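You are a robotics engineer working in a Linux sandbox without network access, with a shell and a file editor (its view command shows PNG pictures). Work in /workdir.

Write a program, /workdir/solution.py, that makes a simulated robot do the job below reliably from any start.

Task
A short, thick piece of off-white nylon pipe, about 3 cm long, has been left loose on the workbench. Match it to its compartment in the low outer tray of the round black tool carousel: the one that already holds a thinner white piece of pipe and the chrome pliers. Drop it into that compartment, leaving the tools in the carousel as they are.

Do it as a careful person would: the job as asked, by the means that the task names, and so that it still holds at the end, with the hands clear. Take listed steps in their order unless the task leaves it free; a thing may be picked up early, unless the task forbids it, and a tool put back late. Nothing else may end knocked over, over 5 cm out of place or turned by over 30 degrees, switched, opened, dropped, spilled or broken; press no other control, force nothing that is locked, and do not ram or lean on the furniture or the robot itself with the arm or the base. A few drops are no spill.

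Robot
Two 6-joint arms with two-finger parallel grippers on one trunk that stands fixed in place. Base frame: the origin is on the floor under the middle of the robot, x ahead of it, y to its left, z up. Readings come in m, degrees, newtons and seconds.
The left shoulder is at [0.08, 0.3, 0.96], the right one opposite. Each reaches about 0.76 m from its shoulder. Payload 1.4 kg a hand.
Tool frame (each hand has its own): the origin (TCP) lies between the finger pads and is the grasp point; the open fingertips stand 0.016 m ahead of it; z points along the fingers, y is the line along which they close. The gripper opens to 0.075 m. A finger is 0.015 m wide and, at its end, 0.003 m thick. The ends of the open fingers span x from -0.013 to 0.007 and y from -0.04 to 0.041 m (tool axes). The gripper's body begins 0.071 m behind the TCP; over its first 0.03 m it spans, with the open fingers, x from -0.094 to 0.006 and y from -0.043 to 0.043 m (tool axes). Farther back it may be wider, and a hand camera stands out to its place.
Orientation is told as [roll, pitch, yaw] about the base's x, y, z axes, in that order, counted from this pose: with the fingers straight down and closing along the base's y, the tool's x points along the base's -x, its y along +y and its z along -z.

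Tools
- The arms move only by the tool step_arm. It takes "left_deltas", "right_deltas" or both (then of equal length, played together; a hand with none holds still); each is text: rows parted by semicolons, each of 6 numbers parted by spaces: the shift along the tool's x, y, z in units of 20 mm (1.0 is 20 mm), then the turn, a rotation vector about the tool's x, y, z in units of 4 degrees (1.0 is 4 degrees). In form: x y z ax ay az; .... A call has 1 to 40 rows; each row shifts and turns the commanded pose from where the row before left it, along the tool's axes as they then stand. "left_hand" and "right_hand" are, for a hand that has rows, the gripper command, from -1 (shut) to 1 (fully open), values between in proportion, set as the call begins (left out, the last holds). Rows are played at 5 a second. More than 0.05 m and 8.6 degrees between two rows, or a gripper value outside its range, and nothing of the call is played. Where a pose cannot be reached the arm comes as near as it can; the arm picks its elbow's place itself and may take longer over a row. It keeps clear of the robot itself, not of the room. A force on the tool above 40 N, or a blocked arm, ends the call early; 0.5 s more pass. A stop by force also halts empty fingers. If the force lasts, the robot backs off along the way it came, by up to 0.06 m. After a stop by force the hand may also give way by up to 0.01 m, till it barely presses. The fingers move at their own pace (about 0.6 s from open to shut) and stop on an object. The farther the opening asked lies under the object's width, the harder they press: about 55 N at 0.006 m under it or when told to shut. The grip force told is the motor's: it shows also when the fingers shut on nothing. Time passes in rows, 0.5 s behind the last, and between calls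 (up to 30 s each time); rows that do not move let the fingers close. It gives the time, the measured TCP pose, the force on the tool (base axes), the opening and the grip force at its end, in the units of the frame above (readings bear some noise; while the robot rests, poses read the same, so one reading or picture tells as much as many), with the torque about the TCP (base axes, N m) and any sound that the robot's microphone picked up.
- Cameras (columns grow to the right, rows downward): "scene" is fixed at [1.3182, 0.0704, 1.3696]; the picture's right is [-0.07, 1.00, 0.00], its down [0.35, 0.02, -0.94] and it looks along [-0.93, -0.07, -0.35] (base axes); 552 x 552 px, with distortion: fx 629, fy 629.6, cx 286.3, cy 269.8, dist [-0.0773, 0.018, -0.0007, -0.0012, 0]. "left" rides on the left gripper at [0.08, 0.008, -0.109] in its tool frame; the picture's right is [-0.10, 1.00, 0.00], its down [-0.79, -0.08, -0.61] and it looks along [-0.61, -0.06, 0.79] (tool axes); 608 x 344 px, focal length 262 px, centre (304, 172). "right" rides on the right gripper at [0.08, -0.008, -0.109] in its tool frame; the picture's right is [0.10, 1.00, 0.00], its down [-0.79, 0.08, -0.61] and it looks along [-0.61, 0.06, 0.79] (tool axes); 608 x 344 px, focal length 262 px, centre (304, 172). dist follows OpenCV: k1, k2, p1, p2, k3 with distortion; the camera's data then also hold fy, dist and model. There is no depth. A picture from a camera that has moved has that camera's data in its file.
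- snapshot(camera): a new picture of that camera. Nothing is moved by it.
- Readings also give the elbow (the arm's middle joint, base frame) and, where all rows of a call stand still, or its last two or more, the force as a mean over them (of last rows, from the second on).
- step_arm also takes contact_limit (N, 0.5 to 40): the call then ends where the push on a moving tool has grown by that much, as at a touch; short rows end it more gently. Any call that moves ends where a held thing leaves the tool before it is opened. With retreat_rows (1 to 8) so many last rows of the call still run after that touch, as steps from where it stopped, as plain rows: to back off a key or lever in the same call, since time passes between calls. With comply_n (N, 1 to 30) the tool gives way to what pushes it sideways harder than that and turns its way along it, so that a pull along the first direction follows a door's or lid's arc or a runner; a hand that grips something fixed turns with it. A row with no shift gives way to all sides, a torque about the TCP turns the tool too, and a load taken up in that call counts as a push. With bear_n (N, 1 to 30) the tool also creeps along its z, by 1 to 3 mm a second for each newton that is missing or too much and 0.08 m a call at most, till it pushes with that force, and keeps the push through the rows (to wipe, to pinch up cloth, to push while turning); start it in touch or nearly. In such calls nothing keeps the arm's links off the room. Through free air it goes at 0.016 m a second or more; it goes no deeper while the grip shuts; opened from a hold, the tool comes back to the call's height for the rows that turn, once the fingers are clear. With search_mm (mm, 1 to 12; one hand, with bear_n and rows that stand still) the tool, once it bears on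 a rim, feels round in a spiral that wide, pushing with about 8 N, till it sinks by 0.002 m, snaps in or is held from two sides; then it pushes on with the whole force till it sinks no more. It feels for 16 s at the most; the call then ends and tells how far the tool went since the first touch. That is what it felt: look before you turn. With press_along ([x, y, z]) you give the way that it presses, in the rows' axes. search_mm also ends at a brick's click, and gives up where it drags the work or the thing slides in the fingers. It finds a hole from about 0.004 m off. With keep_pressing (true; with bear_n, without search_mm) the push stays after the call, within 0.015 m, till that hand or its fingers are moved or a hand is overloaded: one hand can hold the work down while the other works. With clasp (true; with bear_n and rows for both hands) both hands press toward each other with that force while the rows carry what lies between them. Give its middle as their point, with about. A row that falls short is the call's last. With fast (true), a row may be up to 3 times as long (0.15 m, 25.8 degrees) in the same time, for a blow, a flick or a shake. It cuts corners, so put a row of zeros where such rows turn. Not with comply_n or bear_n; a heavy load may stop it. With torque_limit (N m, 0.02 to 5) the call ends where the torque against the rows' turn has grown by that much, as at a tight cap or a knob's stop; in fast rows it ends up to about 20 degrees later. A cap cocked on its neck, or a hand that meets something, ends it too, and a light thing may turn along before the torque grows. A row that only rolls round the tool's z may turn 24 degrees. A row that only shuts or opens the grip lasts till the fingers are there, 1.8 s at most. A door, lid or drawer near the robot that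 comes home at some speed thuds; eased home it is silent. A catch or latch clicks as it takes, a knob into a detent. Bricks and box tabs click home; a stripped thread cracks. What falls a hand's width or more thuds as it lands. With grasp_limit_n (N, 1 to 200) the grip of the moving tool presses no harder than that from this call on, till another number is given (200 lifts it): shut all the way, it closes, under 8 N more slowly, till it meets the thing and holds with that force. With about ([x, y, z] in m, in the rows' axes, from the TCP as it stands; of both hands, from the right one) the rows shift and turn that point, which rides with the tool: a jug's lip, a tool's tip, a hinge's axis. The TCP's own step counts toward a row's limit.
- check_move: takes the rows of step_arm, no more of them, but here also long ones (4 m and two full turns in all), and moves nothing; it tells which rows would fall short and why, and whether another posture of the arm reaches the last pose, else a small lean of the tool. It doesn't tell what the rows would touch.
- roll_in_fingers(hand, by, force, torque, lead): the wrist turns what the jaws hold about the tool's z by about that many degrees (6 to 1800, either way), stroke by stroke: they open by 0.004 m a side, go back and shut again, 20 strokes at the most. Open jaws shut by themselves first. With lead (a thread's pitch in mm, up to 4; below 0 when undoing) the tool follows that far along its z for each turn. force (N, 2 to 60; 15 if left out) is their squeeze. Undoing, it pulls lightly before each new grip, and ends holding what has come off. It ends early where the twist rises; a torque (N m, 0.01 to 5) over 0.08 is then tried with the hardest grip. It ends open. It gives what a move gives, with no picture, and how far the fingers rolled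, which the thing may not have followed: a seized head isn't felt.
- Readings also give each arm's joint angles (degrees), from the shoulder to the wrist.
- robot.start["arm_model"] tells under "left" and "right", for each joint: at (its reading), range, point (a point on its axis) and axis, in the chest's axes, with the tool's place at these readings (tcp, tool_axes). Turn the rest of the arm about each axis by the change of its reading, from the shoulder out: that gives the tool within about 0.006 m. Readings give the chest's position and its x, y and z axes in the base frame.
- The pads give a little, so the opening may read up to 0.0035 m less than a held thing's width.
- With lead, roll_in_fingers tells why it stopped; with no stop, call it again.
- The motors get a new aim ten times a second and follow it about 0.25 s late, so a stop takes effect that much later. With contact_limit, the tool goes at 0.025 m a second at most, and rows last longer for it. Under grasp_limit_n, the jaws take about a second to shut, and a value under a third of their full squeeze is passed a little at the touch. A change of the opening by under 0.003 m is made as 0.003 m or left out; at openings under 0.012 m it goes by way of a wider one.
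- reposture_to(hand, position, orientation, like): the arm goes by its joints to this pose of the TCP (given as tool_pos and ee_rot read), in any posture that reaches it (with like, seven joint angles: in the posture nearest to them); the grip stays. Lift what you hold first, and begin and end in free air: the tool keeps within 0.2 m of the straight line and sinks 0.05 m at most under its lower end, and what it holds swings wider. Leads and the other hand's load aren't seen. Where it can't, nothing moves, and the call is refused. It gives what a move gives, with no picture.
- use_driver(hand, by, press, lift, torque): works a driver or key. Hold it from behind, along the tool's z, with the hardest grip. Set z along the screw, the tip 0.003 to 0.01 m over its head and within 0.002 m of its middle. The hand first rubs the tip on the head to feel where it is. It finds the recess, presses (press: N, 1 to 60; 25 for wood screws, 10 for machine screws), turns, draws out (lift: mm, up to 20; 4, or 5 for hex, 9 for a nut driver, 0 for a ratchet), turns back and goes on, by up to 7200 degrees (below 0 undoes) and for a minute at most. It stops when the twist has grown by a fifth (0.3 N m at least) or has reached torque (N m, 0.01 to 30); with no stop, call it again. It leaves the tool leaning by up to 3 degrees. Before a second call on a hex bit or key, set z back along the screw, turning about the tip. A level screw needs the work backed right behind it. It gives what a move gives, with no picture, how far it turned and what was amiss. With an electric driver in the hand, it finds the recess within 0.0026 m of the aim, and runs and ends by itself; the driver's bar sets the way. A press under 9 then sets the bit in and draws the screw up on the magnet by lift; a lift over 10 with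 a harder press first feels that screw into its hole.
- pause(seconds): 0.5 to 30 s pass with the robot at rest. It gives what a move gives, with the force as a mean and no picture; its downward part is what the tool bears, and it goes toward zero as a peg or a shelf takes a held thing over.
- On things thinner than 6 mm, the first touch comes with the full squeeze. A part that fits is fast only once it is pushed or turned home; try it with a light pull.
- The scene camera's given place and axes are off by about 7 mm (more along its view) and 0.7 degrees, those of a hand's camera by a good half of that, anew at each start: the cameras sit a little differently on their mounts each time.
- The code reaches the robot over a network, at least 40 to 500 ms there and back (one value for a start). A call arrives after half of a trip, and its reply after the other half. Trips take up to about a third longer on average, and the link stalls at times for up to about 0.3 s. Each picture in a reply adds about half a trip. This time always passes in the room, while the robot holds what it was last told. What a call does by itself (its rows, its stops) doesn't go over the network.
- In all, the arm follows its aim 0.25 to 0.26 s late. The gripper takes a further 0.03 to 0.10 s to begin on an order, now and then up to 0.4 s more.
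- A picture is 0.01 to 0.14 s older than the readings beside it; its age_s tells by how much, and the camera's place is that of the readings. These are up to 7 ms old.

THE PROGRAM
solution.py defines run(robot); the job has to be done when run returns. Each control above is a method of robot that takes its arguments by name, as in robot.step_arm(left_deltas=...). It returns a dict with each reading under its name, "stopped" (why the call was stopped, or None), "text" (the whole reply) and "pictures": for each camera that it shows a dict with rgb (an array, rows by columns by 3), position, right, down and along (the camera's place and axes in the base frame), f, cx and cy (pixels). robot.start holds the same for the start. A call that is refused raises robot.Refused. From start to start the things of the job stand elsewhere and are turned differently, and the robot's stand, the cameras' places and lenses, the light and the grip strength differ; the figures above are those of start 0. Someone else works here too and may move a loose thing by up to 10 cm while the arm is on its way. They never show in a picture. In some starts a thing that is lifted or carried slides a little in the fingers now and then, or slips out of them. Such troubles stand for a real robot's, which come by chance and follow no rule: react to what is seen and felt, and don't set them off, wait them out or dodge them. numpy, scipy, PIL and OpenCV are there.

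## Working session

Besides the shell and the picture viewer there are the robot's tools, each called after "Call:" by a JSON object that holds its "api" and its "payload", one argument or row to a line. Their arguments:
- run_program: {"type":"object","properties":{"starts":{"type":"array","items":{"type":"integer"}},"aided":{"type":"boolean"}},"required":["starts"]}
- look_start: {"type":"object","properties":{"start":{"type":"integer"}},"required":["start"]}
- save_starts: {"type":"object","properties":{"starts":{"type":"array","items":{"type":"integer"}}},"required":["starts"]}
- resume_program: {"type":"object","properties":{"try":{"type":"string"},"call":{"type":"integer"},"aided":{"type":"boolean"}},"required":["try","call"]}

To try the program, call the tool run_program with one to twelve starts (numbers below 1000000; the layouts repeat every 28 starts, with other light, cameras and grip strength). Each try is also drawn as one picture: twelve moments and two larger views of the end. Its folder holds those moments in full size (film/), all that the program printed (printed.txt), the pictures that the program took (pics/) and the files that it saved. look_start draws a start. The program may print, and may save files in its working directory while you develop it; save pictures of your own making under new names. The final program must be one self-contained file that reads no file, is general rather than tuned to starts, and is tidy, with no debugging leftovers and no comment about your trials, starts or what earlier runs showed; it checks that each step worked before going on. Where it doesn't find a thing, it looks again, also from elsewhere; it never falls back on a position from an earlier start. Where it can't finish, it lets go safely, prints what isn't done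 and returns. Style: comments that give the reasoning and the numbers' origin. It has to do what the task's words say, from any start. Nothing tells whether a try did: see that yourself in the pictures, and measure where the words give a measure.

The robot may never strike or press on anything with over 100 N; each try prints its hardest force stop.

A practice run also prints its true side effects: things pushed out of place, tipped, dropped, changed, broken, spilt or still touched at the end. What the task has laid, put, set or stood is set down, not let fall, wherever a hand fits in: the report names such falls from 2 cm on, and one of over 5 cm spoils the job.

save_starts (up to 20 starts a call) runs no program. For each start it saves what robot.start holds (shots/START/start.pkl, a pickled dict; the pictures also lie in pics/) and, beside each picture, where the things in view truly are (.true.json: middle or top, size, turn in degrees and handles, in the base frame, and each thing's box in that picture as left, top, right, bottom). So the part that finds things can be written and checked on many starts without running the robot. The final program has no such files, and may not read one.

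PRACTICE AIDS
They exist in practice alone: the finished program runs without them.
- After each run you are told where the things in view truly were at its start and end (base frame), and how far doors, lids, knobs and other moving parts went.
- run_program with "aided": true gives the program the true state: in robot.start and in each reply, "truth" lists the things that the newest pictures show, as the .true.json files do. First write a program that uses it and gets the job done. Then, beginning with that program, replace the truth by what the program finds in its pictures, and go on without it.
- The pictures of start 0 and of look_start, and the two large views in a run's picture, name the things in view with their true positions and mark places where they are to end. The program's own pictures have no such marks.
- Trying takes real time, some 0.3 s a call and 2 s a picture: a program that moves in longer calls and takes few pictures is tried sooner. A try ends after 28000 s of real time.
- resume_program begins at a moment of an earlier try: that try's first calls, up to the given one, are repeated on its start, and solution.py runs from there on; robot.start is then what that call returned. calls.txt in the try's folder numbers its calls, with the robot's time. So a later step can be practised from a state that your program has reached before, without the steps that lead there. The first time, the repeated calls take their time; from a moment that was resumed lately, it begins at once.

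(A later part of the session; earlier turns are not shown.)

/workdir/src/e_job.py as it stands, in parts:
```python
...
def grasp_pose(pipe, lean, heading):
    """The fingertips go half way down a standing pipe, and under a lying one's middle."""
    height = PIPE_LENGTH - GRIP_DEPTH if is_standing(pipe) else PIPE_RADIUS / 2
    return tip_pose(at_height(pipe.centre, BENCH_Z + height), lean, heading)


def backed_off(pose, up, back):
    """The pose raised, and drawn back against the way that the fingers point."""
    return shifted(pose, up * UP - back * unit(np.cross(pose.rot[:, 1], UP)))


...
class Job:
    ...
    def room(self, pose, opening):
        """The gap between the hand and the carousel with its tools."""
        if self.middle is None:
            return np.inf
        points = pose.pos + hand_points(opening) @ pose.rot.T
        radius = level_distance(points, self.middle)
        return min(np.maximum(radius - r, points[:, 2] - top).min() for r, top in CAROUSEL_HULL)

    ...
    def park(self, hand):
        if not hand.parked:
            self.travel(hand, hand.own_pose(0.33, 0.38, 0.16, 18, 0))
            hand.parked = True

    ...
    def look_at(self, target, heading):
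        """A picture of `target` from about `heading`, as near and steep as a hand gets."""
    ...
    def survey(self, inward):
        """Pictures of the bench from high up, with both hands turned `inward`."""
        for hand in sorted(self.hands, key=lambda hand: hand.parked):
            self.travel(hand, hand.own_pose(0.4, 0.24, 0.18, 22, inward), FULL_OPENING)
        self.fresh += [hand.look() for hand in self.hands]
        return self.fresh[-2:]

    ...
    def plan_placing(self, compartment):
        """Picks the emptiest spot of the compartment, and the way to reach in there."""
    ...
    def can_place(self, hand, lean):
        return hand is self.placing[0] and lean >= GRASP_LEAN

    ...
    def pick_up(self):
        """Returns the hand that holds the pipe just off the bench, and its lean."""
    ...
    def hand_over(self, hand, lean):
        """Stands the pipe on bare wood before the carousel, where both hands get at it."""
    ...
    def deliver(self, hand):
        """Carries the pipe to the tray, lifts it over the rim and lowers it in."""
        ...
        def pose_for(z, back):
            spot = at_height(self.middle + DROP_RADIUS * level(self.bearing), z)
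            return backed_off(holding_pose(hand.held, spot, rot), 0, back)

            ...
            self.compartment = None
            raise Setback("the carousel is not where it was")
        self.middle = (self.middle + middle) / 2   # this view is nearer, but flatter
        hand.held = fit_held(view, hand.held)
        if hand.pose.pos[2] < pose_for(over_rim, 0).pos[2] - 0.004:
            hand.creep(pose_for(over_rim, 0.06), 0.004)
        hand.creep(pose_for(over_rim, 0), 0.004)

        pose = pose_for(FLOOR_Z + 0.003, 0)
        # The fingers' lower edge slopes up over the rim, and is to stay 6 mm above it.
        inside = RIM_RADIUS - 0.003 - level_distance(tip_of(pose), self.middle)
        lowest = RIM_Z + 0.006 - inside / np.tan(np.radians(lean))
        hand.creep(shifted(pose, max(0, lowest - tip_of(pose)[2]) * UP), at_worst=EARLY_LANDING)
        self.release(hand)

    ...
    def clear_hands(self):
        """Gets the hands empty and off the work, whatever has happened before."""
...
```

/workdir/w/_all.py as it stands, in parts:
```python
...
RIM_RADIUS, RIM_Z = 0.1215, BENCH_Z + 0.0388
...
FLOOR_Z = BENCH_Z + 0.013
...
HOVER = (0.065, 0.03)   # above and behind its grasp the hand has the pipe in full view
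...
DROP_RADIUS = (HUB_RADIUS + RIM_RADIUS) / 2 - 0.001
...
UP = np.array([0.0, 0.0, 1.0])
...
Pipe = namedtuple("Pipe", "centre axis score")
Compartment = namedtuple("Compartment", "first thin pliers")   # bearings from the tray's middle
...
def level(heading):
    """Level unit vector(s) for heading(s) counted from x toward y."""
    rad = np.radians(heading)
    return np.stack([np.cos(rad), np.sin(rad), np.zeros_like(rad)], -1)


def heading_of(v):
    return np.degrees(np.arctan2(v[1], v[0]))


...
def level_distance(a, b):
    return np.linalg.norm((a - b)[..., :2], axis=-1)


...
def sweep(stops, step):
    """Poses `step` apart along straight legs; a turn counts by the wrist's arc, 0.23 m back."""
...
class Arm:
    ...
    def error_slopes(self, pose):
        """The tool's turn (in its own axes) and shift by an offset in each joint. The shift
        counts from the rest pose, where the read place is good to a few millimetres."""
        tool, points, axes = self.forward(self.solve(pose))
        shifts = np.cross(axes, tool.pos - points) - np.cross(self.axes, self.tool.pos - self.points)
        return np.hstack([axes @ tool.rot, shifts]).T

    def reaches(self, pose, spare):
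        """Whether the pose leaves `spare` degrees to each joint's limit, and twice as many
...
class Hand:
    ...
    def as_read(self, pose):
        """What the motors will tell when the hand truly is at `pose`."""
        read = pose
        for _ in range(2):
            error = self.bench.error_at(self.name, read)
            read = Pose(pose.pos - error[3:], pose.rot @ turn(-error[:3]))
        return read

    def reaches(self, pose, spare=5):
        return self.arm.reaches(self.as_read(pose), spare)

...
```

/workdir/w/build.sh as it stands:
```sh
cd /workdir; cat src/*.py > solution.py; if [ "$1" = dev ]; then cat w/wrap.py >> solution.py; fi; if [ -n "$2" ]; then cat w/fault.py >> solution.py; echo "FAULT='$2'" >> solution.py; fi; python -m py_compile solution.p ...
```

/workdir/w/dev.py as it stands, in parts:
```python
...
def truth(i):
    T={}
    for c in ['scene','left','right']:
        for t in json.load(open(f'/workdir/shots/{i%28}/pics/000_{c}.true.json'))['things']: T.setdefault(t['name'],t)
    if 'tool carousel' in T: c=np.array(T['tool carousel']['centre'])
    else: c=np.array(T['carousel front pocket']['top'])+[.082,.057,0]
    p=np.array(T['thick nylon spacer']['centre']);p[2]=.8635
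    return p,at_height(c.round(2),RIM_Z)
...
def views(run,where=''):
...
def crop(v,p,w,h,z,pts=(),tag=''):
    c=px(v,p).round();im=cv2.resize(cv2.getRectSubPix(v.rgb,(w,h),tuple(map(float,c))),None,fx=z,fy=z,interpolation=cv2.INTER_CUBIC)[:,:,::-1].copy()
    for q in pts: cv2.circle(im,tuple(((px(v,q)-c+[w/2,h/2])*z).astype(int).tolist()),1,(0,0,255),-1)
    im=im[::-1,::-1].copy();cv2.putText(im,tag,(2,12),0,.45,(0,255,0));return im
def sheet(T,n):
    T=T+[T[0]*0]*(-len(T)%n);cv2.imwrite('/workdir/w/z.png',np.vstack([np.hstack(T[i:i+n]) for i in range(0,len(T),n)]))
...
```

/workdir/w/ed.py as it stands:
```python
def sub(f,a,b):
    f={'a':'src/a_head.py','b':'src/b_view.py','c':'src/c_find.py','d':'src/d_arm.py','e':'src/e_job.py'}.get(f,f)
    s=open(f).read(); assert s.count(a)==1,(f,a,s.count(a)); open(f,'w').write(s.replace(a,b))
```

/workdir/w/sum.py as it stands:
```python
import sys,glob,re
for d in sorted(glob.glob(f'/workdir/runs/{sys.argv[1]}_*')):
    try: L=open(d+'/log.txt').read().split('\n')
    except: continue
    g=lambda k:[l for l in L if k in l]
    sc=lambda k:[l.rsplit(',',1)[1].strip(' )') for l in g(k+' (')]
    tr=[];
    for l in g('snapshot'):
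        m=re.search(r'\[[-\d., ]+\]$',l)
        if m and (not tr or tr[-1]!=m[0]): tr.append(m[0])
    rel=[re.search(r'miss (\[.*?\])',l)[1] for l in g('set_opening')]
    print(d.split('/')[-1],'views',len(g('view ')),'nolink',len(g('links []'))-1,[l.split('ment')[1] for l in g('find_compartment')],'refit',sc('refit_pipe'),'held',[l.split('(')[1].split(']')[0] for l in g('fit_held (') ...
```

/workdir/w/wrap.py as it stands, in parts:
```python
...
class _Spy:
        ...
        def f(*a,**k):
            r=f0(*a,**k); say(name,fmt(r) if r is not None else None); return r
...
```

Call:
{"api": "run_program", "payload": {
  "starts": [1,2,3,7,8,9],
  "aided": true
}}

```text
start 1: the program ran to its end; ended at 130 s after 58 calls; force stops 0; side effects: none; picture: runs/012_start1/film.png
truly, at the start (base frame, m): thick nylon spacer middle [0.422, 0.197, 0.863], turned 178.0 degrees; carousel front pocket top [0.568, -0.107, 0.863], turned -145.0 degrees; thin nylon spacer middle [0.543, -0.084, 0.875], turned -90.0 degrees; tray power lead middle [0.662, 0.305, 0.921], turned to 0.0 degrees (shut 0.0, open -25.0); chrome flat-nose pliers middle [0.563, -0.056, 0.939], turned -87.0 degrees; flat-nose pliers handle middle [0.571, -0.056, 0.937], turned to -0.0 degrees (shut 0.0, open 28.0); rudder servo wheel middle [0.708, 0.343, 0.954], turned to 0.0 degrees (shut 0.0, open 45.0); round file middle [0.602, -0.055, 0.993], turned 115.0 degrees; vice jaw middle [0.33, -0.62, 0.92], slid to 0.0 (shut 0.0, open 0.08); thin hex key middle [0.722, 0.223, 0.851], turned -90.0 degrees; steel parts dish middle [0.65, -0.53, 0.871], turned -90.0 degrees; wedge gauge middle [0.569, -0.003, 0.882], turned -65.0 degrees; plane servo wheel middle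 [0.732, 0.357, 0.953], turned to -0.0 degrees (shut 0.0, open 45.0); small steel hex key middle [0.709, 0.167, 0.866], turned -54.0 degrees; vice screw bar middle [0.255, -0.62, 0.896], turned to 0.0 degrees (shut 0.0, open 200.0); tool carousel middle [0.65, -0.05, 0.894], turned to 0.0 degrees (shut 0.0, open 360.0)
truly, at the end (base frame, m): thick nylon spacer middle [0.575, -0.118, 0.876], turned 160.0 degrees; carousel front pocket top [0.568, -0.107, 0.863], turned -145.0 degrees; vice jaw middle [0.33, -0.62, 0.92], slid to 0.0 (shut 0.0, open 0.08); vice screw bar middle [0.255, -0.62, 0.896], turned to 0.0 degrees (shut 0.0, open 200.0); tray power lead middle [0.662, 0.305, 0.921], turned to 0.0 degrees (shut 0.0, open -25.0); deck hatch plate middle [0.65, -0.36, 0.853], turned -90.0 degrees; rudder servo wheel middle [0.708, 0.343, 0.954], turned to 0.0 degrees (shut 0.0, open 45.0); steel parts dish middle [0.65, -0.53, 0.871], turned -90.0 degrees; thin nylon spacer middle [0.543, -0.084, 0.875], turned -90.0 degrees; steel probe middle [0.586, -0.074, 0.947], turned 117.0 degrees; chrome flat-nose pliers middle [0.563, -0.056, 0.939], turned -87.0 degrees; plane servo wheel middle [0.732, 0.357, 0.953], turned to -0.0 degrees (shut 0.0, open 45.0); flat-nose pliers handle middle [0.571, -0.056, 0.937], turned to -0.0 degrees (shut 0.0, open 28.0); round file middle [0.602, -0.055, 0.993], turned 115.0 degrees; rudder push rod middle [0.746, 0.484, 0.959], slid to -0.0 (shut 0.0, open 0.007); submarine drive tray middle [0.743, 0.412, 0.912], turned -90.0 degrees
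truly, parts that move: tray power lead turns from 0 (shut) to -25 (open) degrees: 0 at the start, 0 to 0 on the way, 0 at the end; flat-nose pliers handle turns from 0 (shut) to 28 (open) degrees: -0 at the start, -0 to -0 on the way, -0 at the end; rudder servo wheel turns from 0 (shut) to 45 (open) degrees: 0 at the start, 0 to 0 on the way, 0 at the end; vice jaw slides from 0 (shut) to 80 (open) mm: 0 at the start, 0 to 0 on the way, 0 at the end; plane servo wheel turns from 0 (shut) to 45 (open) degrees: -0 at the start, -0 to -0 on the way, -0 at the end; vice screw bar turns from 0 (shut) to 200 (open) degrees: 0 at the start, 0 to 0 on the way, 0 at the end; tool carousel turns from 0 (shut) to 360 (open) degrees: 0 at the start, 0 to 0 on the way, -0 at the end; rudder push rod slides from 0 (shut) to 7 (open) mm: -0 at the start, -0 to -0 on the way, -0 at the end
drop at share 0.41
Trying again: the pipe slipped out of the fingers.
Done: the thick pipe is in the compartment with the thin pipe and the pliers.

start 2: the program ran to its end; ended at 181 s after 61 calls; force stops 0; side effects: nylon spacer on the floor; picture: runs/012_start2/film.png
truly, at the start (base frame, m): thick nylon spacer middle [0.45, 0.076, 0.863], turned -32.0 degrees; carousel front pocket top [0.618, -0.157, 0.863], turned -145.0 degrees; thin nylon spacer middle [0.593, -0.134, 0.875], turned -90.0 degrees; chrome flat-nose pliers middle [0.613, -0.106, 0.939], turned -87.0 degrees; flat-nose pliers handle middle [0.621, -0.106, 0.937], turned to -0.0 degrees (shut 0.0, open 28.0); steel probe middle [0.635, -0.124, 0.947], turned 117.0 degrees; tray power lead middle [0.712, 0.255, 0.921], turned to 0.0 degrees (shut 0.0, open -25.0); deck hatch plate middle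 [0.7, -0.41, 0.853], turned -90.0 degrees; flat precision screwdriver middle [0.697, -0.176, 0.96], turned 115.0 degrees; round file middle [0.652, -0.105, 0.993], turned 115.0 degrees; wedge gauge middle [0.619, -0.053, 0.882], turned -65.0 degrees; tool carousel middle [0.7, -0.1, 0.894], turned to 0.0 degrees (shut 0.0, open 360.0); hull end cap middle [0.685, 0.55, 0.858], turned -90.0 degrees; cross precision screwdriver middle [0.755, -0.153, 0.96], turned 116.0 degrees; notched glue spreader middle [0.667, 0.016, 0.899], turned -163.0 degrees; detail brush middle [0.682, -0.054, 0.997], turned 115.0 degrees
truly, at the end (base frame, m): carousel front pocket top [0.618, -0.157, 0.863], turned -145.0 degrees; vice jaw middle [0.38, -0.67, 0.92], slid to 0.0 (shut 0.0, open 0.08); thin nylon spacer middle [0.593, -0.134, 0.875], turned -90.0 degrees; chrome flat-nose pliers middle [0.613, -0.106, 0.939], turned -87.0 degrees; steel probe middle [0.635, -0.124, 0.947], turned 117.0 degrees; flat-nose pliers handle middle [0.621, -0.106, 0.937], turned to -0.0 degrees (shut 0.0, open 28.0); deck hatch plate middle [0.7, -0.41, 0.853], turned -90.0 degrees; tray power lead middle [0.712, 0.255, 0.921], turned to 0.0 degrees (shut 0.0, open -25.0); round file middle [0.652, -0.105, 0.993], turned 115.0 degrees; flat precision screwdriver middle [0.697, -0.176, 0.96], turned 115.0 degrees; rudder servo wheel middle [0.758, 0.293, 0.954], turned to 0.0 degrees (shut 0.0, open 45.0); steel parts dish middle [0.7, -0.58, 0.871], turned -90.0 degrees
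truly, parts that move: flat-nose pliers handle turns from 0 (shut) to 28 (open) degrees: -0 at the start, -0 to -0 on the way, -0 at the end; tray power lead turns from 0 (shut) to -25 (open) degrees: 0 at the start, 0 to 0 on the way, 0 at the end; tool carousel turns from 0 (shut) to 360 (open) degrees: 0 at the start, 0 to 0 on the way, 0 at the end; rudder servo wheel turns from 0 (shut) to 45 (open) degrees: 0 at the start, 0 to 0 on the way, 0 at the end; vice jaw slides from 0 (shut) to 80 (open) mm: 0 at the start, 0 to 0 on the way, 0 at the end
drop at share 0.7
Trying again: the pipe slipped out of the fingers.
Not done: the thick pipe does not show in its compartment; the pipe is nowhere to be seen within reach.

start 3: the program ran to its end; ended at 66 s after 32 calls; force stops 0; side effects: none; picture: runs/012_start3/film.png
truly, at the start (base frame, m): thick nylon spacer middle [0.377, 0.126, 0.863], turned -29.0 degrees; carousel front pocket top [0.568, -0.107, 0.863], turned -145.0 degrees; deck hatch plate middle [0.65, -0.36, 0.853], turned -90.0 degrees; tray power lead middle [0.662, 0.305, 0.921], turned to 0.0 degrees (shut 0.0, open -25.0); steel probe middle [0.585, -0.074, 0.947], turned 117.0 degrees; chrome flat-nose pliers middle [0.563, -0.056, 0.939], turned -87.0 degrees; flat-nose pliers handle middle [0.571, -0.056, 0.937], turned to -0.0 degrees (shut 0.0, open 28.0); flat precision screwdriver middle [0.647, -0.126, 0.96], turned 115.0 degrees; notched glue spreader middle [0.617, 0.066, 0.899], turned -163.0 degrees; round file middle [0.602, -0.055, 0.993], turned 115.0 degrees; steel parts dish middle [0.65, -0.53, 0.871], turned -90.0 degrees; thin hex key middle [0.722, 0.223, 0.851], turned -90.0 degrees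; wedge gauge middle [0.569, -0.003, 0.882], turned -65.0 degrees; small steel hex key middle [0.709, 0.167, 0.866], turned -54.0 degrees; mini tube cutter middle [0.642, 0.042, 0.875], turned -65.0 degrees; medium steel hex key middle [0.713, 0.166, 0.867], turned -54.0 degrees
truly, at the end (base frame, m): thick nylon spacer middle [0.573, -0.12, 0.871], turned -45.0 degrees; carousel front pocket top [0.568, -0.107, 0.863], turned -145.0 degrees; vice jaw middle [0.33, -0.62, 0.92], slid to 0.0 (shut 0.0, open 0.08); tray power lead middle [0.662, 0.305, 0.921], turned to 0.0 degrees (shut 0.0, open -25.0); deck hatch plate middle [0.65, -0.36, 0.853], turned -90.0 degrees; rudder servo wheel middle [0.708, 0.343, 0.954], turned to 0.0 degrees (shut 0.0, open 45.0); steel parts dish middle [0.65, -0.53, 0.871], turned -90.0 degrees; steel probe middle [0.585, -0.074, 0.947], turned 117.0 degrees; plane servo wheel middle [0.732, 0.357, 0.953], turned to -0.0 degrees (shut 0.0, open 45.0); chrome flat-nose pliers middle [0.563, -0.056, 0.939], turned -87.0 degrees; flat-nose pliers handle middle [0.571, -0.056, 0.937], turned to -0.0 degrees (shut 0.0, open 28.0); flat precision screwdriver middle [0.647, -0.126, 0.96], turned 115.0 degrees; round file middle [0.602, -0.055, 0.993], turned 115.0 degrees; rudder push rod middle [0.746, 0.484, 0.959], slid to -0.0 (shut 0.0, open 0.007); submarine drive tray middle [0.743, 0.412, 0.912], turned -90.0 degrees; notched glue spreader middle [0.617, 0.066, 0.899], turned -163.0 degrees
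truly, parts that move: tray power lead turns from 0 (shut) to -25 (open) degrees: 0 at the start, 0 to 0 on the way, 0 at the end; flat-nose pliers handle turns from 0 (shut) to 28 (open) degrees: -0 at the start, -0 to -0 on the way, -0 at the end; tool carousel turns from 0 (shut) to 360 (open) degrees: 0 at the start, 0 to 0 on the way, 0 at the end; rudder servo wheel turns from 0 (shut) to 45 (open) degrees: 0 at the start, 0 to 0 on the way, 0 at the end; plane servo wheel turns from 0 (shut) to 45 (open) degrees: -0 at the start, -0 to -0 on the way, -0 at the end; rudder push rod slides from 0 (shut) to 7 (open) mm: -0 at the start, -0 to -0 on the way, -0 at the end; vice jaw slides from 0 (shut) to 80 (open) mm: 0 at the start, 0 to 0 on the way, 0 at the end
drop at share 0.76
Trying again: the pipe slipped out of the fingers.
Done: the thick pipe is in the compartment with the thin pipe and the pliers.

start 7: the program ran to its end; ended at 107 s after 52 calls; force stops 0; side effects: none; picture: runs/012_start7/film.png
truly, at the start (base frame, m): thick nylon spacer middle [0.514, 0.04, 0.863], turned 32.0 degrees; carousel front pocket top [0.668, -0.107, 0.863], turned -145.0 degrees; deck hatch plate middle [0.75, -0.36, 0.853], turned -90.0 degrees; flat-nose pliers handle middle [0.671, -0.056, 0.937], turned to -0.0 degrees (shut 0.0, open 28.0); flat precision screwdriver middle [0.747, -0.126, 0.96], turned 115.0 degrees; round file middle [0.702, -0.055, 0.993], turned 115.0 degrees; steel parts dish middle [0.75, -0.53, 0.871], turned -90.0 degrees; flux brush middle [0.728, 0.034, 0.969], turned 115.0 degrees; tool carousel middle [0.75, -0.05, 0.894], turned to 0.0 degrees (shut 0.0, open 360.0); wooden dowel middle [0.735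, 0.025, 0.962], turned 114.0 degrees
truly, at the end (base frame, m): thick nylon spacer middle [0.679, -0.116, 0.876], turned -39.0 degrees; carousel front pocket top [0.668, -0.107, 0.863], turned -145.0 degrees; vice screw bar middle [0.355, -0.62, 0.896], turned to 0.0 degrees (shut 0.0, open 200.0); vice jaw middle [0.43, -0.62, 0.92], slid to 0.0 (shut 0.0, open 0.08)
truly, parts that move: flat-nose pliers handle turns from 0 (shut) to 28 (open) degrees: -0 at the start, -0 to -0 on the way, -0 at the end; tool carousel turns from 0 (shut) to 360 (open) degrees: 0 at the start, 0 to 0 on the way, -0 at the end; tray power lead turns from 0 (shut) to -25 (open) degrees: 0 at the start, 0 to 0 on the way, 0 at the end; vice screw bar turns from 0 (shut) to 200 (open) degrees: 0 at the start, 0 to 0 on the way, 0 at the end; vice jaw slides from 0 (shut) to 80 (open) mm: 0 at the start, 0 to 0 on the way, 0 at the end
drop at share 0.32
Trying again: the pipe slipped out of the fingers.
Done: the thick pipe is in the compartment with the thin pipe and the pliers.

start 8: the program ran to its end; ended at 69 s after 33 calls; force stops 0; side effects: none; picture: runs/012_start8/film.png
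truly, at the start (base frame, m): thick nylon spacer middle [0.589, -0.055, 0.863], turned -87.0 degrees; carousel front pocket top [0.668, -0.157, 0.863], turned -145.0 degrees; thin nylon spacer middle [0.643, -0.134, 0.875], turned -90.0 degrees; chrome flat-nose pliers middle [0.663, -0.106, 0.939], turned -87.0 degrees; flat-nose pliers handle middle [0.671, -0.106, 0.937], turned to -0.0 degrees (shut 0.0, open 28.0); steel probe middle [0.685, -0.124, 0.947], turned 117.0 degrees; round file middle [0.702, -0.105, 0.993], turned 115.0 degrees; flat precision screwdriver middle [0.747, -0.176, 0.96], turned 115.0 degrees; tool carousel middle [0.75, -0.1, 0.894], turned to 0.0 degrees (shut 0.0, open 360.0); hull end cap middle [0.735, 0.55, 0.858], turned -90.0 degrees; detail brush middle [0.732, -0.054, 0.997], turned 115.0 degrees; notched glue spreader middle [0.717, 0.016, 0.899], turned -163.0 degrees; cross precision screwdriver middle [0.805, -0.153, 0.96], turned 116.0 degrees; wooden dowel middle [0.735, -0.025, 0.962], turned 114.0 degrees; flux brush middle [0.728, -0.016, 0.969], turned 115.0 degrees
truly, at the end (base frame, m): thick nylon spacer middle [0.676, -0.166, 0.876], turned -64.0 degrees; carousel front pocket top [0.668, -0.157, 0.863], turned -145.0 degrees; vice screw bar middle [0.355, -0.67, 0.896], turned to 0.0 degrees (shut 0.0, open 200.0); vice jaw middle [0.43, -0.67, 0.92], slid to 0.0 (shut 0.0, open 0.08); thin nylon spacer middle [0.643, -0.134, 0.875], turned -90.0 degrees; chrome flat-nose pliers middle [0.663, -0.106, 0.939], turned -87.0 degrees; steel probe middle [0.685, -0.124, 0.947], turned 117.0 degrees; flat-nose pliers handle middle [0.671, -0.106, 0.937], turned to -0.0 degrees (shut 0.0, open 28.0)
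truly, parts that move: flat-nose pliers handle turns from 0 (shut) to 28 (open) degrees: -0 at the start, -0 to -0 on the way, -0 at the end; tool carousel turns from 0 (shut) to 360 (open) degrees: 0 at the start, 0 to 0 on the way, 0 at the end; vice screw bar turns from 0 (shut) to 200 (open) degrees: 0 at the start, 0 to 0 on the way, 0 at the end; vice jaw slides from 0 (shut) to 80 (open) mm: 0 at the start, 0 to 0 on the way, 0 at the end
drop at share 0.89
Trying again: the pipe slipped out of the fingers.
Done: the thick pipe is in the compartment with the thin pipe and the pliers.

start 9: the program ran to its end; ended at 115 s after 50 calls; force stops 0; side effects: none; picture: runs/012_start9/film.png
truly, at the start (base frame, m): thick nylon spacer middle [0.54, 0.108, 0.863], turned 41.0 degrees; carousel front pocket top [0.618, -0.107, 0.863], turned -145.0 degrees; deck hatch plate middle [0.7, -0.36, 0.853], turned -90.0 degrees; tray power lead middle [0.712, 0.305, 0.921], turned to 0.0 degrees (shut 0.0, open -25.0); chrome flat-nose pliers middle [0.613, -0.056, 0.939], turned -87.0 degrees; steel probe middle [0.635, -0.074, 0.947], turned 117.0 degrees; flat-nose pliers handle middle [0.621, -0.056, 0.937], turned to -0.0 degrees (shut 0.0, open 28.0); flat precision screwdriver middle [0.697, -0.126, 0.96], turned 115.0 degrees; notched glue spreader middle [0.667, 0.066, 0.899], turned -163.0 degrees; round file middle [0.652, -0.055, 0.993], turned 115.0 degrees; wedge gauge middle [0.619, -0.003, 0.882], turned -65.0 degrees; steel parts dish middle [0.7, -0.53, 0.871], turned -90.0 degrees; thin hex key middle [0.772, 0.223, 0.851], turned -90.0 degrees; mini tube cutter middle [0.692, 0.042, 0.875], turned -65.0 degrees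; tool carousel middle [0.7, -0.05, 0.894], turned to 0.0 degrees (shut 0.0, open 360.0); flux brush middle [0.678, 0.034, 0.969], turned 115.0 degrees
truly, at the end (base frame, m): thick nylon spacer middle [0.621, -0.12, 0.871], turned 134.0 degrees; carousel front pocket top [0.618, -0.107, 0.863], turned -145.0 degrees; vice jaw middle [0.38, -0.62, 0.92], slid to 0.0 (shut 0.0, open 0.08); tray power lead middle [0.712, 0.305, 0.921], turned to 0.0 degrees (shut 0.0, open -25.0); deck hatch plate middle [0.7, -0.36, 0.853], turned -90.0 degrees; thin nylon spacer middle [0.593, -0.084, 0.875], turned -90.0 degrees; steel parts dish middle [0.7, -0.53, 0.871], turned -90.0 degrees; steel probe middle [0.635, -0.074, 0.947], turned 117.0 degrees; chrome flat-nose pliers middle [0.613, -0.056, 0.939], turned -87.0 degrees; flat-nose pliers handle middle [0.621, -0.056, 0.937], turned to -0.0 degrees (shut 0.0, open 28.0)
truly, parts that move: tray power lead turns from 0 (shut) to -25 (open) degrees: 0 at the start, 0 to 0 on the way, 0 at the end; flat-nose pliers handle turns from 0 (shut) to 28 (open) degrees: -0 at the start, -0 to -0 on the way, -0 at the end; tool carousel turns from 0 (shut) to 360 (open) degrees: 0 at the start, 0 to 0 on the way, 0 at the end; rudder servo wheel turns from 0 (shut) to 45 (open) degrees: 0 at the start, 0 to 0 on the way, 0 at the end; vice jaw slides from 0 (shut) to 80 (open) mm: 0 at the start, 0 to 0 on the way, 0 at the end
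drop at share 0.75
Trying again: the pipe slipped out of the fingers.
Done: the thick pipe is in the compartment with the thin pipe and the pliers.
```

```bash
cd /workdir && python w/sum.py 012 | cut -d'|' -f2; sed -n '/drop/,$p' runs/012_start2/log.txt | grep -v " view " | cut -c1-170 | head -24; cat > w/q.py <<'E'
exec(open('w/dev.py').read())
T=[]
for run in('012_start1','012_start7','012_start9'):
  for v in views(run)[-5:]:
    if v.truth: T.append(crop(v,np.array(v.truth['centre']),80,70,3,tag=f"{run} {v.n} {v.truth['tilt']}"))
for run in('012_start3','012_start8'):
    v=views(run)[-1];T.append(crop(v,np.array(v.truth['centre']),80,70,3,tag=f"{run} {v.n} {v.truth['tilt']}"))
sheet(T,5)
E
python w/q.py
```

```text
 [0.422, 0.197, 0.863] [0.529, -0.158, 0.914] [0.533, -0.157, 0.863] [0.531, -0.157, 0.911] [0.575, -0.118, 0.876]
 [0.45, 0.076, 0.863] [0.438, -0.012, 0.863] [0.579, -0.209, 0.911] [0.584, -0.681, 0.008]
 [0.377, 0.126, 0.863] [0.528, -0.158, 0.913] [0.573, -0.12, 0.871]
 [0.514, 0.04, 0.863] [0.63, -0.16, 0.912] [0.647, -0.151, 0.863] [0.631, -0.158, 0.911] [0.679, -0.116, 0.876]
 [0.589, -0.055, 0.863] [0.632, -0.209, 0.916] [0.676, -0.166, 0.876]
 [0.54, 0.108, 0.863] [0.581, 0.048, 0.863] [0.478, -0.05, 0.863] [0.581, -0.159, 0.91] [0.621, -0.12, 0.871]
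35 90.4 r deliver/creep/drop/set_opening 6 tip [580.7, -209.6, 911.6] miss [-0.9, -0.7, -2.9] F [0.6, -0.3, -1.7] w 0.0354  
36 93.0 r deliver/creep/drop/set_opening 6 tip [580.9, -209.8, 911.8] miss [-0.7, -0.8, -2.7] F [-0.1, 0.0, -2.2] w 0.0  ['heard: thud, thud']
37 95.7 r clear_hands/withdraw 8 tip [578.3, -212.7, 932.5] miss [-0.4, -0.9, -4.4] F [0.2, 0.8, -2.7] w 0.0  
38 97.9 r clear_hands/withdraw 6 tip [528.8, -258.8, 973.9] miss [-0.3, -1.9, -2.9] F [5.0, -0.8, 0.7] w 0.0  
39 101.4 r pick/pick_up/search/look_at/travel 12 tip [517.8, -214.9, 993.1] miss [0.7, -1.6, 0.9] F [-7.4, -1.8, -2.7] w 0.075  
40 snapshot {'camera': 'right'} pick/pick_up/search/look_at [0.584, -0.681, 0.008]
      find_pipes [([783.4, -567.4, 863.5], [0.0, 0.0, 1.0], 0.67), ([806.5, -215.6, 858.0], [-0.5, 0.87, 0.0], 0.65)]
41 106.4 r pick/pick_up/search/survey/travel 9 tip [399.9, -242.7, 1029.1] miss [-0.1, -2.7, -0.9] F [3.7, 0.7, 1.9] w 0.075  
42 109.6 l pick/pick_up/search/survey/travel 11 tip [397.7, 239.5, 1030.2] miss [-2.3, -0.5, 0.2] F [-3.3, 0.7, -3.1] w 0.075  
43 snapshot {'camera': 'left'} pick/pick_up/search/survey [0.584, -0.681, 0.008]
44 snapshot {'camera': 'right'} pick/pick_up/search/survey [0.584, -0.681, 0.008]
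      find_pipes []
      find_pipes []
45 117.1 l pick/pick_up/search/look_at/park/travel 10 tip [328.8, 381.2, 1010.5] miss [-1.2, 1.2, 0.5] F [2.4, 1.3, 2.2] w 0.075  
46 120.6 r pick/pick_up/search/look_at/travel 12 tip [493.0, -93.8, 945.5] miss [-0.2, -0.9, 1.3] F [3.3, 1.7, 1.6] w 0.075  
47 snapshot {'camera': 'right'} pick/pick_up/search/look_at [0.584, -0.681, 0.008]
      find_pipes [([716.4, -356.6, 858.0], [-0.19, 0.98, 0.0], 0.63)]
48 128.0 r pick/pick_up/search/look_at/park/travel 20 tip [328.8, -381.1, 1012.9] miss [-1.2, -1.1, 2.9] F [1.5, 0.7, -0.7] w 0.075  
49 133.6 l pick/pick_up/search/look_at/travel 23 tip [527.9, 33.7, 938.2] miss [-0.0, -0.8, 0.5] F [-6.4, 4.6, -2.3] w 0.075  
50 snapshot {'camera': 'left'} pick/pick_up/search/look_at [0.584, -0.681, 0.008]
      find_pipes [([713.4, -349.9, 858.0], [-0.39, 0.92, 0.0], 0.69), ([716.9, -298.3, 858.0], [-0.19, 0.98, 0.0], 0.55)]
51 141.8 l pick/pick_up/search/look_at/park/travel 23 tip [328.1, 380.8, 1008.8] miss [-1.9, 0.8, -1.2] F [0.3, -1.7, -2.6] w 0.075  
52 146.1 r pick/pick_up/search/look_at/travel 16 tip [537.3, -232.8, 942.9] miss [0.1, -1.5, 1.4] F [-6.2, -0.6, -1.7] w 0.075  
53 snapshot {'camera': 'right'} pick/pick_up/search/look_at [0.584, -0.681, 0.008]
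```

View /workdir/w/z.png

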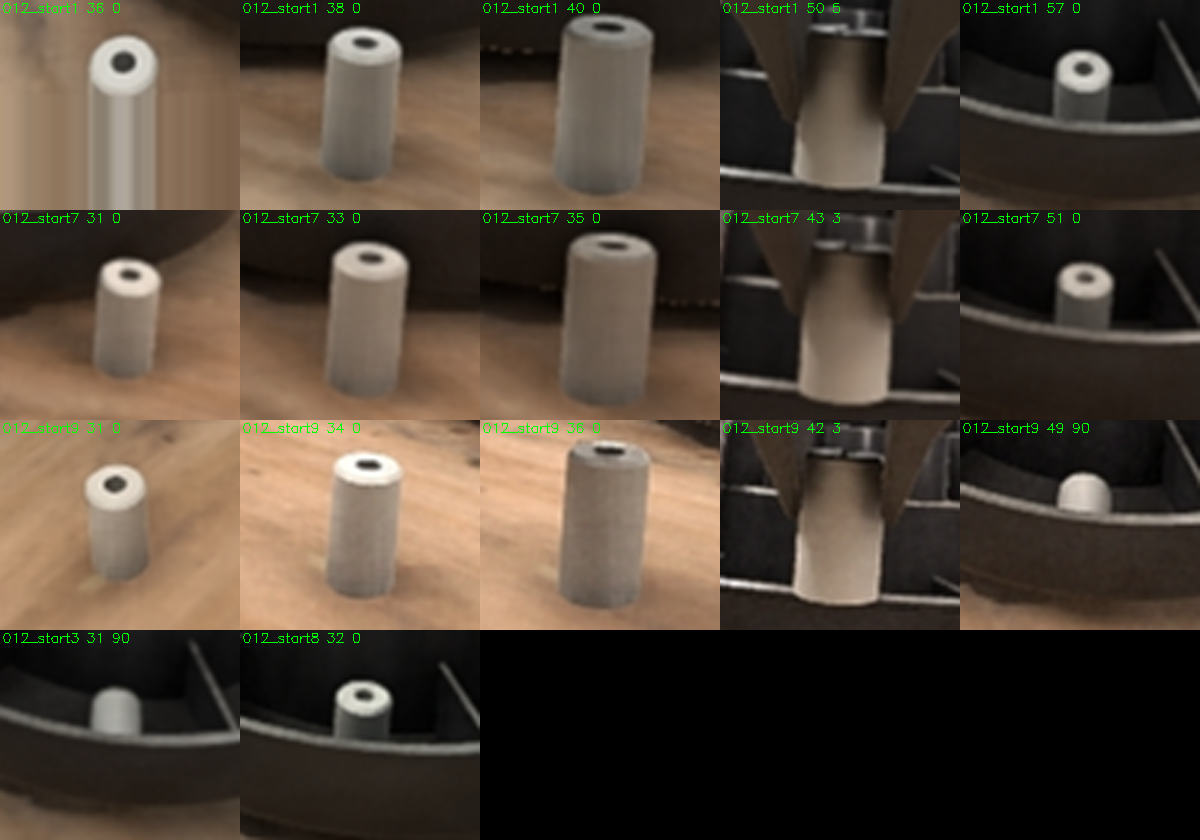

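```bash
cd /workdir && sed -n 43,49p runs/010_start13/calls.txt | cut -c1-140; cat > solution.py <<'E'
def run(robot):
    def show(tag):
        r=robot.snapshot(camera='right')
        print(tag,[(t['centre'],t['tilt']) for t in r['truth'] if t['name']=='thick nylon spacer'])
    show('held')
    r=robot.step_arm(right_deltas=';'.join(['0 0 0 0 0 0']*6),right_hand=2*0.0287/0.075-1)
    show('open')
    robot.pause(seconds=2)
    show('later')
    raise SystemError('probe only')
E
```

```text
43 107.7 s snapshot
44 112.2 s step_arm
45 115.0 s step_arm
46 117.3 s step_arm
47 120.2 s step_arm
48 122.3 s step_arm
49 124.7 s step_arm
```

Call:
{"api": "resume_program", "payload": {
  "try": "010_start13",
  "call": 45,
  "aided": true
}}

```text
start 13: the program crashed; ended at 122 s after 5 calls; force stops 0; side effects: none; picture: runs/013_start13/film.png
truly, at the start (base frame, m): thick nylon spacer middle [0.444, 0.163, 0.863], turned 11.0 degrees; carousel front pocket top [0.568, -0.107, 0.863], turned -145.0 degrees; thin nylon spacer middle [0.543, -0.084, 0.875], turned -90.0 degrees; tray power lead middle [0.662, 0.305, 0.921], turned to 0.0 degrees (shut 0.0, open -25.0); steel probe middle [0.585, -0.074, 0.947], turned 117.0 degrees; chrome flat-nose pliers middle [0.563, -0.056, 0.939], turned -87.0 degrees; flat-nose pliers handle middle [0.571, -0.056, 0.937], turned to -0.0 degrees (shut 0.0, open 28.0); flat precision screwdriver middle [0.647, -0.126, 0.96], turned 115.0 degrees; notched glue spreader middle [0.617, 0.066, 0.899], turned -163.0 degrees; rudder servo wheel middle [0.708, 0.343, 0.954], turned to 0.0 degrees (shut 0.0, open 45.0); round file middle [0.602, -0.055, 0.993], turned 115.0 degrees; steel parts dish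 middle [0.65, -0.53, 0.871], turned -90.0 degrees; wedge gauge middle [0.569, -0.003, 0.882], turned -65.0 degrees; plane servo wheel middle [0.732, 0.357, 0.953], turned to -0.0 degrees (shut 0.0, open 45.0); small steel hex key middle [0.709, 0.167, 0.866], turned -54.0 degrees; tool carousel middle [0.65, -0.05, 0.894], turned to 0.0 degrees (shut 0.0, open 360.0)
truly, at the end (base frame, m): thick nylon spacer middle [0.576, -0.118, 0.876], turned -12.0 degrees; carousel front pocket top [0.568, -0.107, 0.863], turned -145.0 degrees; steel probe middle [0.585, -0.074, 0.947], turned 117.0 degrees; flat-nose pliers handle middle [0.571, -0.056, 0.937], turned to -0.0 degrees (shut 0.0, open 28.0); chrome flat-nose pliers middle [0.563, -0.056, 0.939], turned -87.0 degrees; flat precision screwdriver middle [0.647, -0.126, 0.96], turned 115.0 degrees; tool carousel middle [0.65, -0.05, 0.894], turned to 0.0 degrees (shut 0.0, open 360.0); round file middle [0.602, -0.055, 0.993], turned 115.0 degrees; wedge gauge middle [0.569, -0.003, 0.882], turned -65.0 degrees; cross precision screwdriver middle [0.705, -0.103, 0.96], turned 116.0 degrees; detail brush middle [0.632, -0.004, 0.997], turned 115.0 degrees; wooden dowel middle [0.635, 0.025, 0.962], turned 114.0 degrees; flat precision screwdriver middle [0.727, -0.042, 0.96], turned 115.0 degrees; flux brush middle [0.628, 0.034, 0.969], turned 115.0 degrees; nylon bolt middle [0.694, 0.004, 0.936], turned 112.0 degrees; steel scriber middle [0.663, 0.033, 0.961], turned 114.0 degrees
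truly, parts that move: tray power lead turns from 0 (shut) to -25 (open) degrees: 0 at the start, 0 to 0 on the way, 0 at the end; flat-nose pliers handle turns from 0 (shut) to 28 (open) degrees: -0 at the start, -0 to -0 on the way, -0 at the end; rudder servo wheel turns from 0 (shut) to 45 (open) degrees: 0 at the start, 0 to 0 on the way, 0 at the end; plane servo wheel turns from 0 (shut) to 45 (open) degrees: -0 at the start, -0 to -0 on the way, -0 at the end; tool carousel turns from 0 (shut) to 360 (open) degrees: 0 at the start, 0 to 0 on the way, 0 at the end
held [([0.574, -0.119, 0.882], 4)]
open [([0.576, -0.118, 0.876], 0)]
later [([0.576, -0.118, 0.876], 0)]
Traceback (most recent call last):
  File "solution.py", line 10, in run
    raise SystemError('probe only')
SystemError: probe only
```

```bash
cd /workdir && python - <<'E'
exec(open('w/ed.py').read())
sub('e','''        pose = pose_for(FLOOR_Z + 0.003, 0)
        # The fingers' lower edge slopes up over the rim, and is to stay 6 mm above it.
''','''        pose = pose_for(FLOOR_Z + 0.001, 0)
        # The fingers' lower edge slopes up over the rim, and is to stay 4 mm above it.
''')
sub('e','lowest = RIM_Z + 0.006','lowest = RIM_Z + 0.004')
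E
sh w/build.sh dev
cat > w/reach.py <<'E'
exec(open('w/dev.py').read())
from multiprocessing import Pool
S=pickle.load(open('runs/010_start13/log.pkl','rb'))[0][2]
class R:
    start=S; Refused=RuntimeError
def one(seed):
    rng=np.random.default_rng(seed)
    p,c=truth(seed)
    while True:
        q=p+rng.uniform(.05,.1)*level(rng.uniform(0,360))
        if level_distance(q,c)>.135: break
    job=Job(R());dq={h.name:np.radians(np.r_[0,0,0,rng.normal(0,2.2,3)]) for h in job.hands}
    job.bench.error_at=lambda h,read:job.bench.arms[h].error_slopes(read)@dq[h]
    job.bench.bare_share=lambda pts:1.0
    log=[];rooms=[]
    for h in job.hands:
        def move(*stops,opening=None,gently=False,h=h):
            for x in sweep([h.pose,*stops],.02):
                rooms.append(job.room(x,h.width))
                if not h.reaches(x,0): log.append('UNREACH '+h.name+' '+'/'.join(f.name for f in __import__('traceback').extract_stack()[-4:-1]));break
            h.read=h.command=h.as_read(stops[-1])
            if opening is not None: h.width=opening
        h.move=move;h.look=lambda:None
        h.creep=lambda pose,*a,h=h,**k:h.move(pose)
        def so(o,h=h): h.width=max(o,.0147)
        h.set_opening=so
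    G=globals();st={'p':Pipe(q,UP if seed%3 else level(rng.uniform(0,180)),.9)}
    G['find_pipes']=lambda v,m:[st['p']];G['refit_pipe']=lambda v,p:p;G['fit_rim']=lambda v,m,r:m;G['fit_held']=lambda v,h:h
    try:
        job.survey(25);job.middle=c
        for sw in(40,15):
            hd=heading_of(c)+sw;job.look_at(c-DROP_RADIUS*level(hd),hd)
        job.plan_placing(Compartment(179.5,198,183))
        for k in range(4):
            job.fresh=[1]
            hand,lean=job.pick_up();log.append((hand.name[0],lean))
            if job.can_place(hand,lean): job.deliver(hand);job.clear_hands();break
            held=hand.held;job.hand_over(hand,lean);ps=hand.pose
            st['p']=Pipe(ps.pos+ps.rot@held.centre,ps.rot@held.axis,.9);job.clear_hands()
        else: log.append('LOOP')
        job.look_at(job.middle + DROP_RADIUS * level(job.bearing),job.bearing + 180)
        for h in job.hands: job.park(h)
    except Failure as f: log.append('FAIL '+str(f))
    return seed,q[:2].round(3),c[:2],log
out=Pool(2).map(one,range(int(sys.argv[1])))
for o in out:
    if any(isinstance(x,str) for x in o[3]) or len(o[3])>2: print(*o)
print(len(out),sum(len(o[3])==1 for o in out))
E
time python w/reach.py 140
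```

```text
1299 solution.pymultiprocessing.pool.RemoteTraceback: 
"""
Traceback (most recent call last):
  File "/workdir/w/reach.py", line 36, in one
    hand,lean=job.pick_up();log.append((hand.name[0],lean))
              ~~~~~~~~~~~^^
  File "/workdir/w/_all.py", line 1110, in pick_up
    (hand, lean, heading), pipe = self.sight_pipe()
                                  ~~~~~~~~~~~~~~~^^
  File "/workdir/w/_all.py", line 1052, in sight_pipe
    for views in self.search():
                 ~~~~~~~~~~~^^
  File "/workdir/w/_all.py", line 1041, in search
    yield [self.scene_view()]
           ~~~~~~~~~~~~~~~^^
  File "/workdir/w/_all.py", line 985, in scene_view
    picture = self.robot.snapshot(camera="scene")["pictures"]["scene"]
              ^^^^^^^^^^^^^^^^^^^
AttributeError: 'R' object has no attribute 'snapshot'
"""

The above exception was the direct cause of the following exception:

Traceback (most recent call last):
  File "/workdir/w/reach.py", line 45, in <module>
    out=Pool(2).map(one,range(int(sys.argv[1])))
AttributeError: 'R' object has no attribute 'snapshot'

real	1m31.778s
user	2m58.980s
sys	0m0.119s
```

```bash
cd /workdir && sed -i 's/    log=\[\];rooms=\[\]/    log=[];rooms=[];job.search=lambda:iter([[1]])/; s/return seed,q\[:2\].round(3),c\[:2\],log/return seed,"SL"[seed%3==0],q[:2].round(3),log,c[:2],level_distance(q,c).round(3)/' w/reach.py && time python w/reach.py 280
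```

```text
83 S [0.719 0.091] ['FAIL the pipe is nowhere to be seen within reach'] [ 0.75 -0.05] 0.145
195 L [0.701 0.099] ['FAIL the pipe is nowhere to be seen within reach'] [ 0.75 -0.05] 0.157
280 214
real	3m18.888s
user	6m35.130s
sys	0m0.116s
```

```bash
cd /workdir && cat > w/q.py <<'E'
exec(open('w/dev.py').read())
S=pickle.load(open('runs/010_start13/log.pkl','rb'))[0][2]
class R:
    start=S; Refused=RuntimeError
job=Job(R());job.bench.error_at=lambda h,r:np.zeros(6);job.middle=np.array([.75,-.05,RIM_Z]);h=job.hands[0]
for q in([.719,.091,.8635],[.701,.099,.8635],[.72,.11,.8635],[.70,.13,.8635],[.73,.14,.8635]):
    p=Pipe(np.array(q),UP,1);o=[]
    for lean in(30,40,50,54,57):
        b=None
        for hd in range(-90,30,5):
            g=grasp_pose(p,lean,hd)
            if h.reaches(g,2) and h.reaches(backed_off(g,*HOVER),2):
                r=(round(job.room(g,.05)*1000),round(job.room(g,.036)*1000),hd);b=max(b or r,r)
        o.append((lean,b))
    print(q,o)
E
python w/q.py; for r in 007 008 009 010 011 012; do python w/sum.py $r | sed 's/ views.*|//' | cut -c1-62; done | awk '$7=="0.863]"'
```

```text
[0.719, 0.091, 0.8635] [(30, None), (40, None), (50, None), (54, (-3, 1, -35)), (57, (-1, 3, -40))]
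[0.701, 0.099, 0.8635] [(30, None), (40, None), (50, (8, 11, -35)), (54, (16, 18, -45)), (57, (18, 20, -50))]
[0.72, 0.11, 0.8635] [(30, None), (40, None), (50, None), (54, (15, 18, -35)), (57, (19, 22, -45))]
[0.7, 0.13, 0.8635] [(30, None), (40, None), (50, (39, 41, -40)), (54, (45, 46, -50)), (57, (49, 51, -55))]
[0.73, 0.14, 0.8635] [(30, None), (40, None), (50, None), (54, (37, 38, -30)), (57, (44, 45, -40))]
007_start25 [0.552, 0.071, 0.863] [0.428, -0.052, 0.863] [0.52
008_start14 [0.609, 0.18, 0.863] [0.532, 0.143, 0.863] [0.625,
008_start19 [0.554, 0.182, 0.863] [0.433, -0.044, 0.863] [0.52
008_start20 [0.604, 0.19, 0.863] [0.555, 0.239, 0.863] [0.477,
008_start21 [0.559, 0.145, 0.863] [0.624, 0.17, 0.863] [0.384,
008_start22 [0.536, 0.185, 0.863] [0.429, 0.003, 0.863] [0.524
008_start27 [0.656, 0.073, 0.863] [0.696, 0.104, 0.863] [0.627
009_start3 [0.377, 0.126, 0.863] [0.38, 0.197, 0.863] [0.531, 
009_start5 [0.496, 0.047, 0.863] [0.47, 0.106, 0.863] [0.63, -
010_start13 [0.444, 0.163, 0.863] [0.526, 0.206, 0.863] [0.428
010_start17 [0.361, 0.083, 0.863] [0.433, 0.095, 0.863] [0.53,
010_start23 [0.603, 0.063, 0.863] [0.678, 0.125, 0.863] [0.527
011_start15 [0.57, -0.046, 0.863] [0.606, 0.024, 0.863] [0.585
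011_start25 [0.552, 0.071, 0.863] [0.543, 0.071, 0.863] [0.43,
011_start4 [0.506, 0.059, 0.863] [0.454, -0.019, 0.863] [0.443
012_start2 [0.45, 0.076, 0.863] [0.438, -0.012, 0.863] [0.579,
012_start9 [0.54, 0.108, 0.863] [0.581, 0.048, 0.863] [0.478, 
```

```bash
cd /workdir && cat > w/q.py <<'E'
exec(open('w/dev.py').read())
S=pickle.load(open('runs/010_start13/log.pkl','rb'))[0][2]
class R:
    start=S; Refused=RuntimeError
for i in range(28):
    p,c=truth(i)
    if p[0]>.59: print(i,p[:2],c[:2],level_distance(p,c).round(3))
job=Job(R());job.bench.error_at=lambda h,r:np.zeros(6);job.middle=np.array([.75,-.05,RIM_Z]);h=job.hands[0]
xs=np.arange(.69,.765,.01);print(xs)
for y in np.arange(.08,.19,.015):
    o=[]
    for x in xs:
        p=Pipe(np.array([x,y,.8635]),UP,1);ok='--'
        if level_distance(p.centre,job.middle)<.135: o.append('  ');continue
        for lean,hd in product((50,54,57,60),range(-70,10,5)):
            g=grasp_pose(p,lean,hd)
            if job.room(g,.05)>0 and h.reaches(g,2): ok=str(lean);break
        o.append(ok)
    print('%.3f'%y,*o)
E
python w/q.py
```

```text
0 [0.608 0.103] [ 0.75 -0.05] 0.209
14 [0.609 0.18 ] [ 0.75 -0.05] 0.27
20 [0.604 0.19 ] [0.7 0. ] 0.213
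23 [0.603 0.063] [ 0.75 -0.05] 0.185
27 [0.656 0.073] [ 0.75 -0.05] 0.155
[0.69 0.7  0.71 0.72 0.73 0.74 0.75 0.76]
0.080 50 57 --               
0.095 50 50 54 54 60 -- -- --
0.110 50 50 50 54 54 57 60 --
0.125 50 50 50 50 54 57 57 60
0.140 50 50 50 50 54 54 57 60
0.155 50 50 50 50 54 54 57 60
0.170 50 50 50 50 50 54 57 57
0.185 50 50 50 50 50 54 54 57
```

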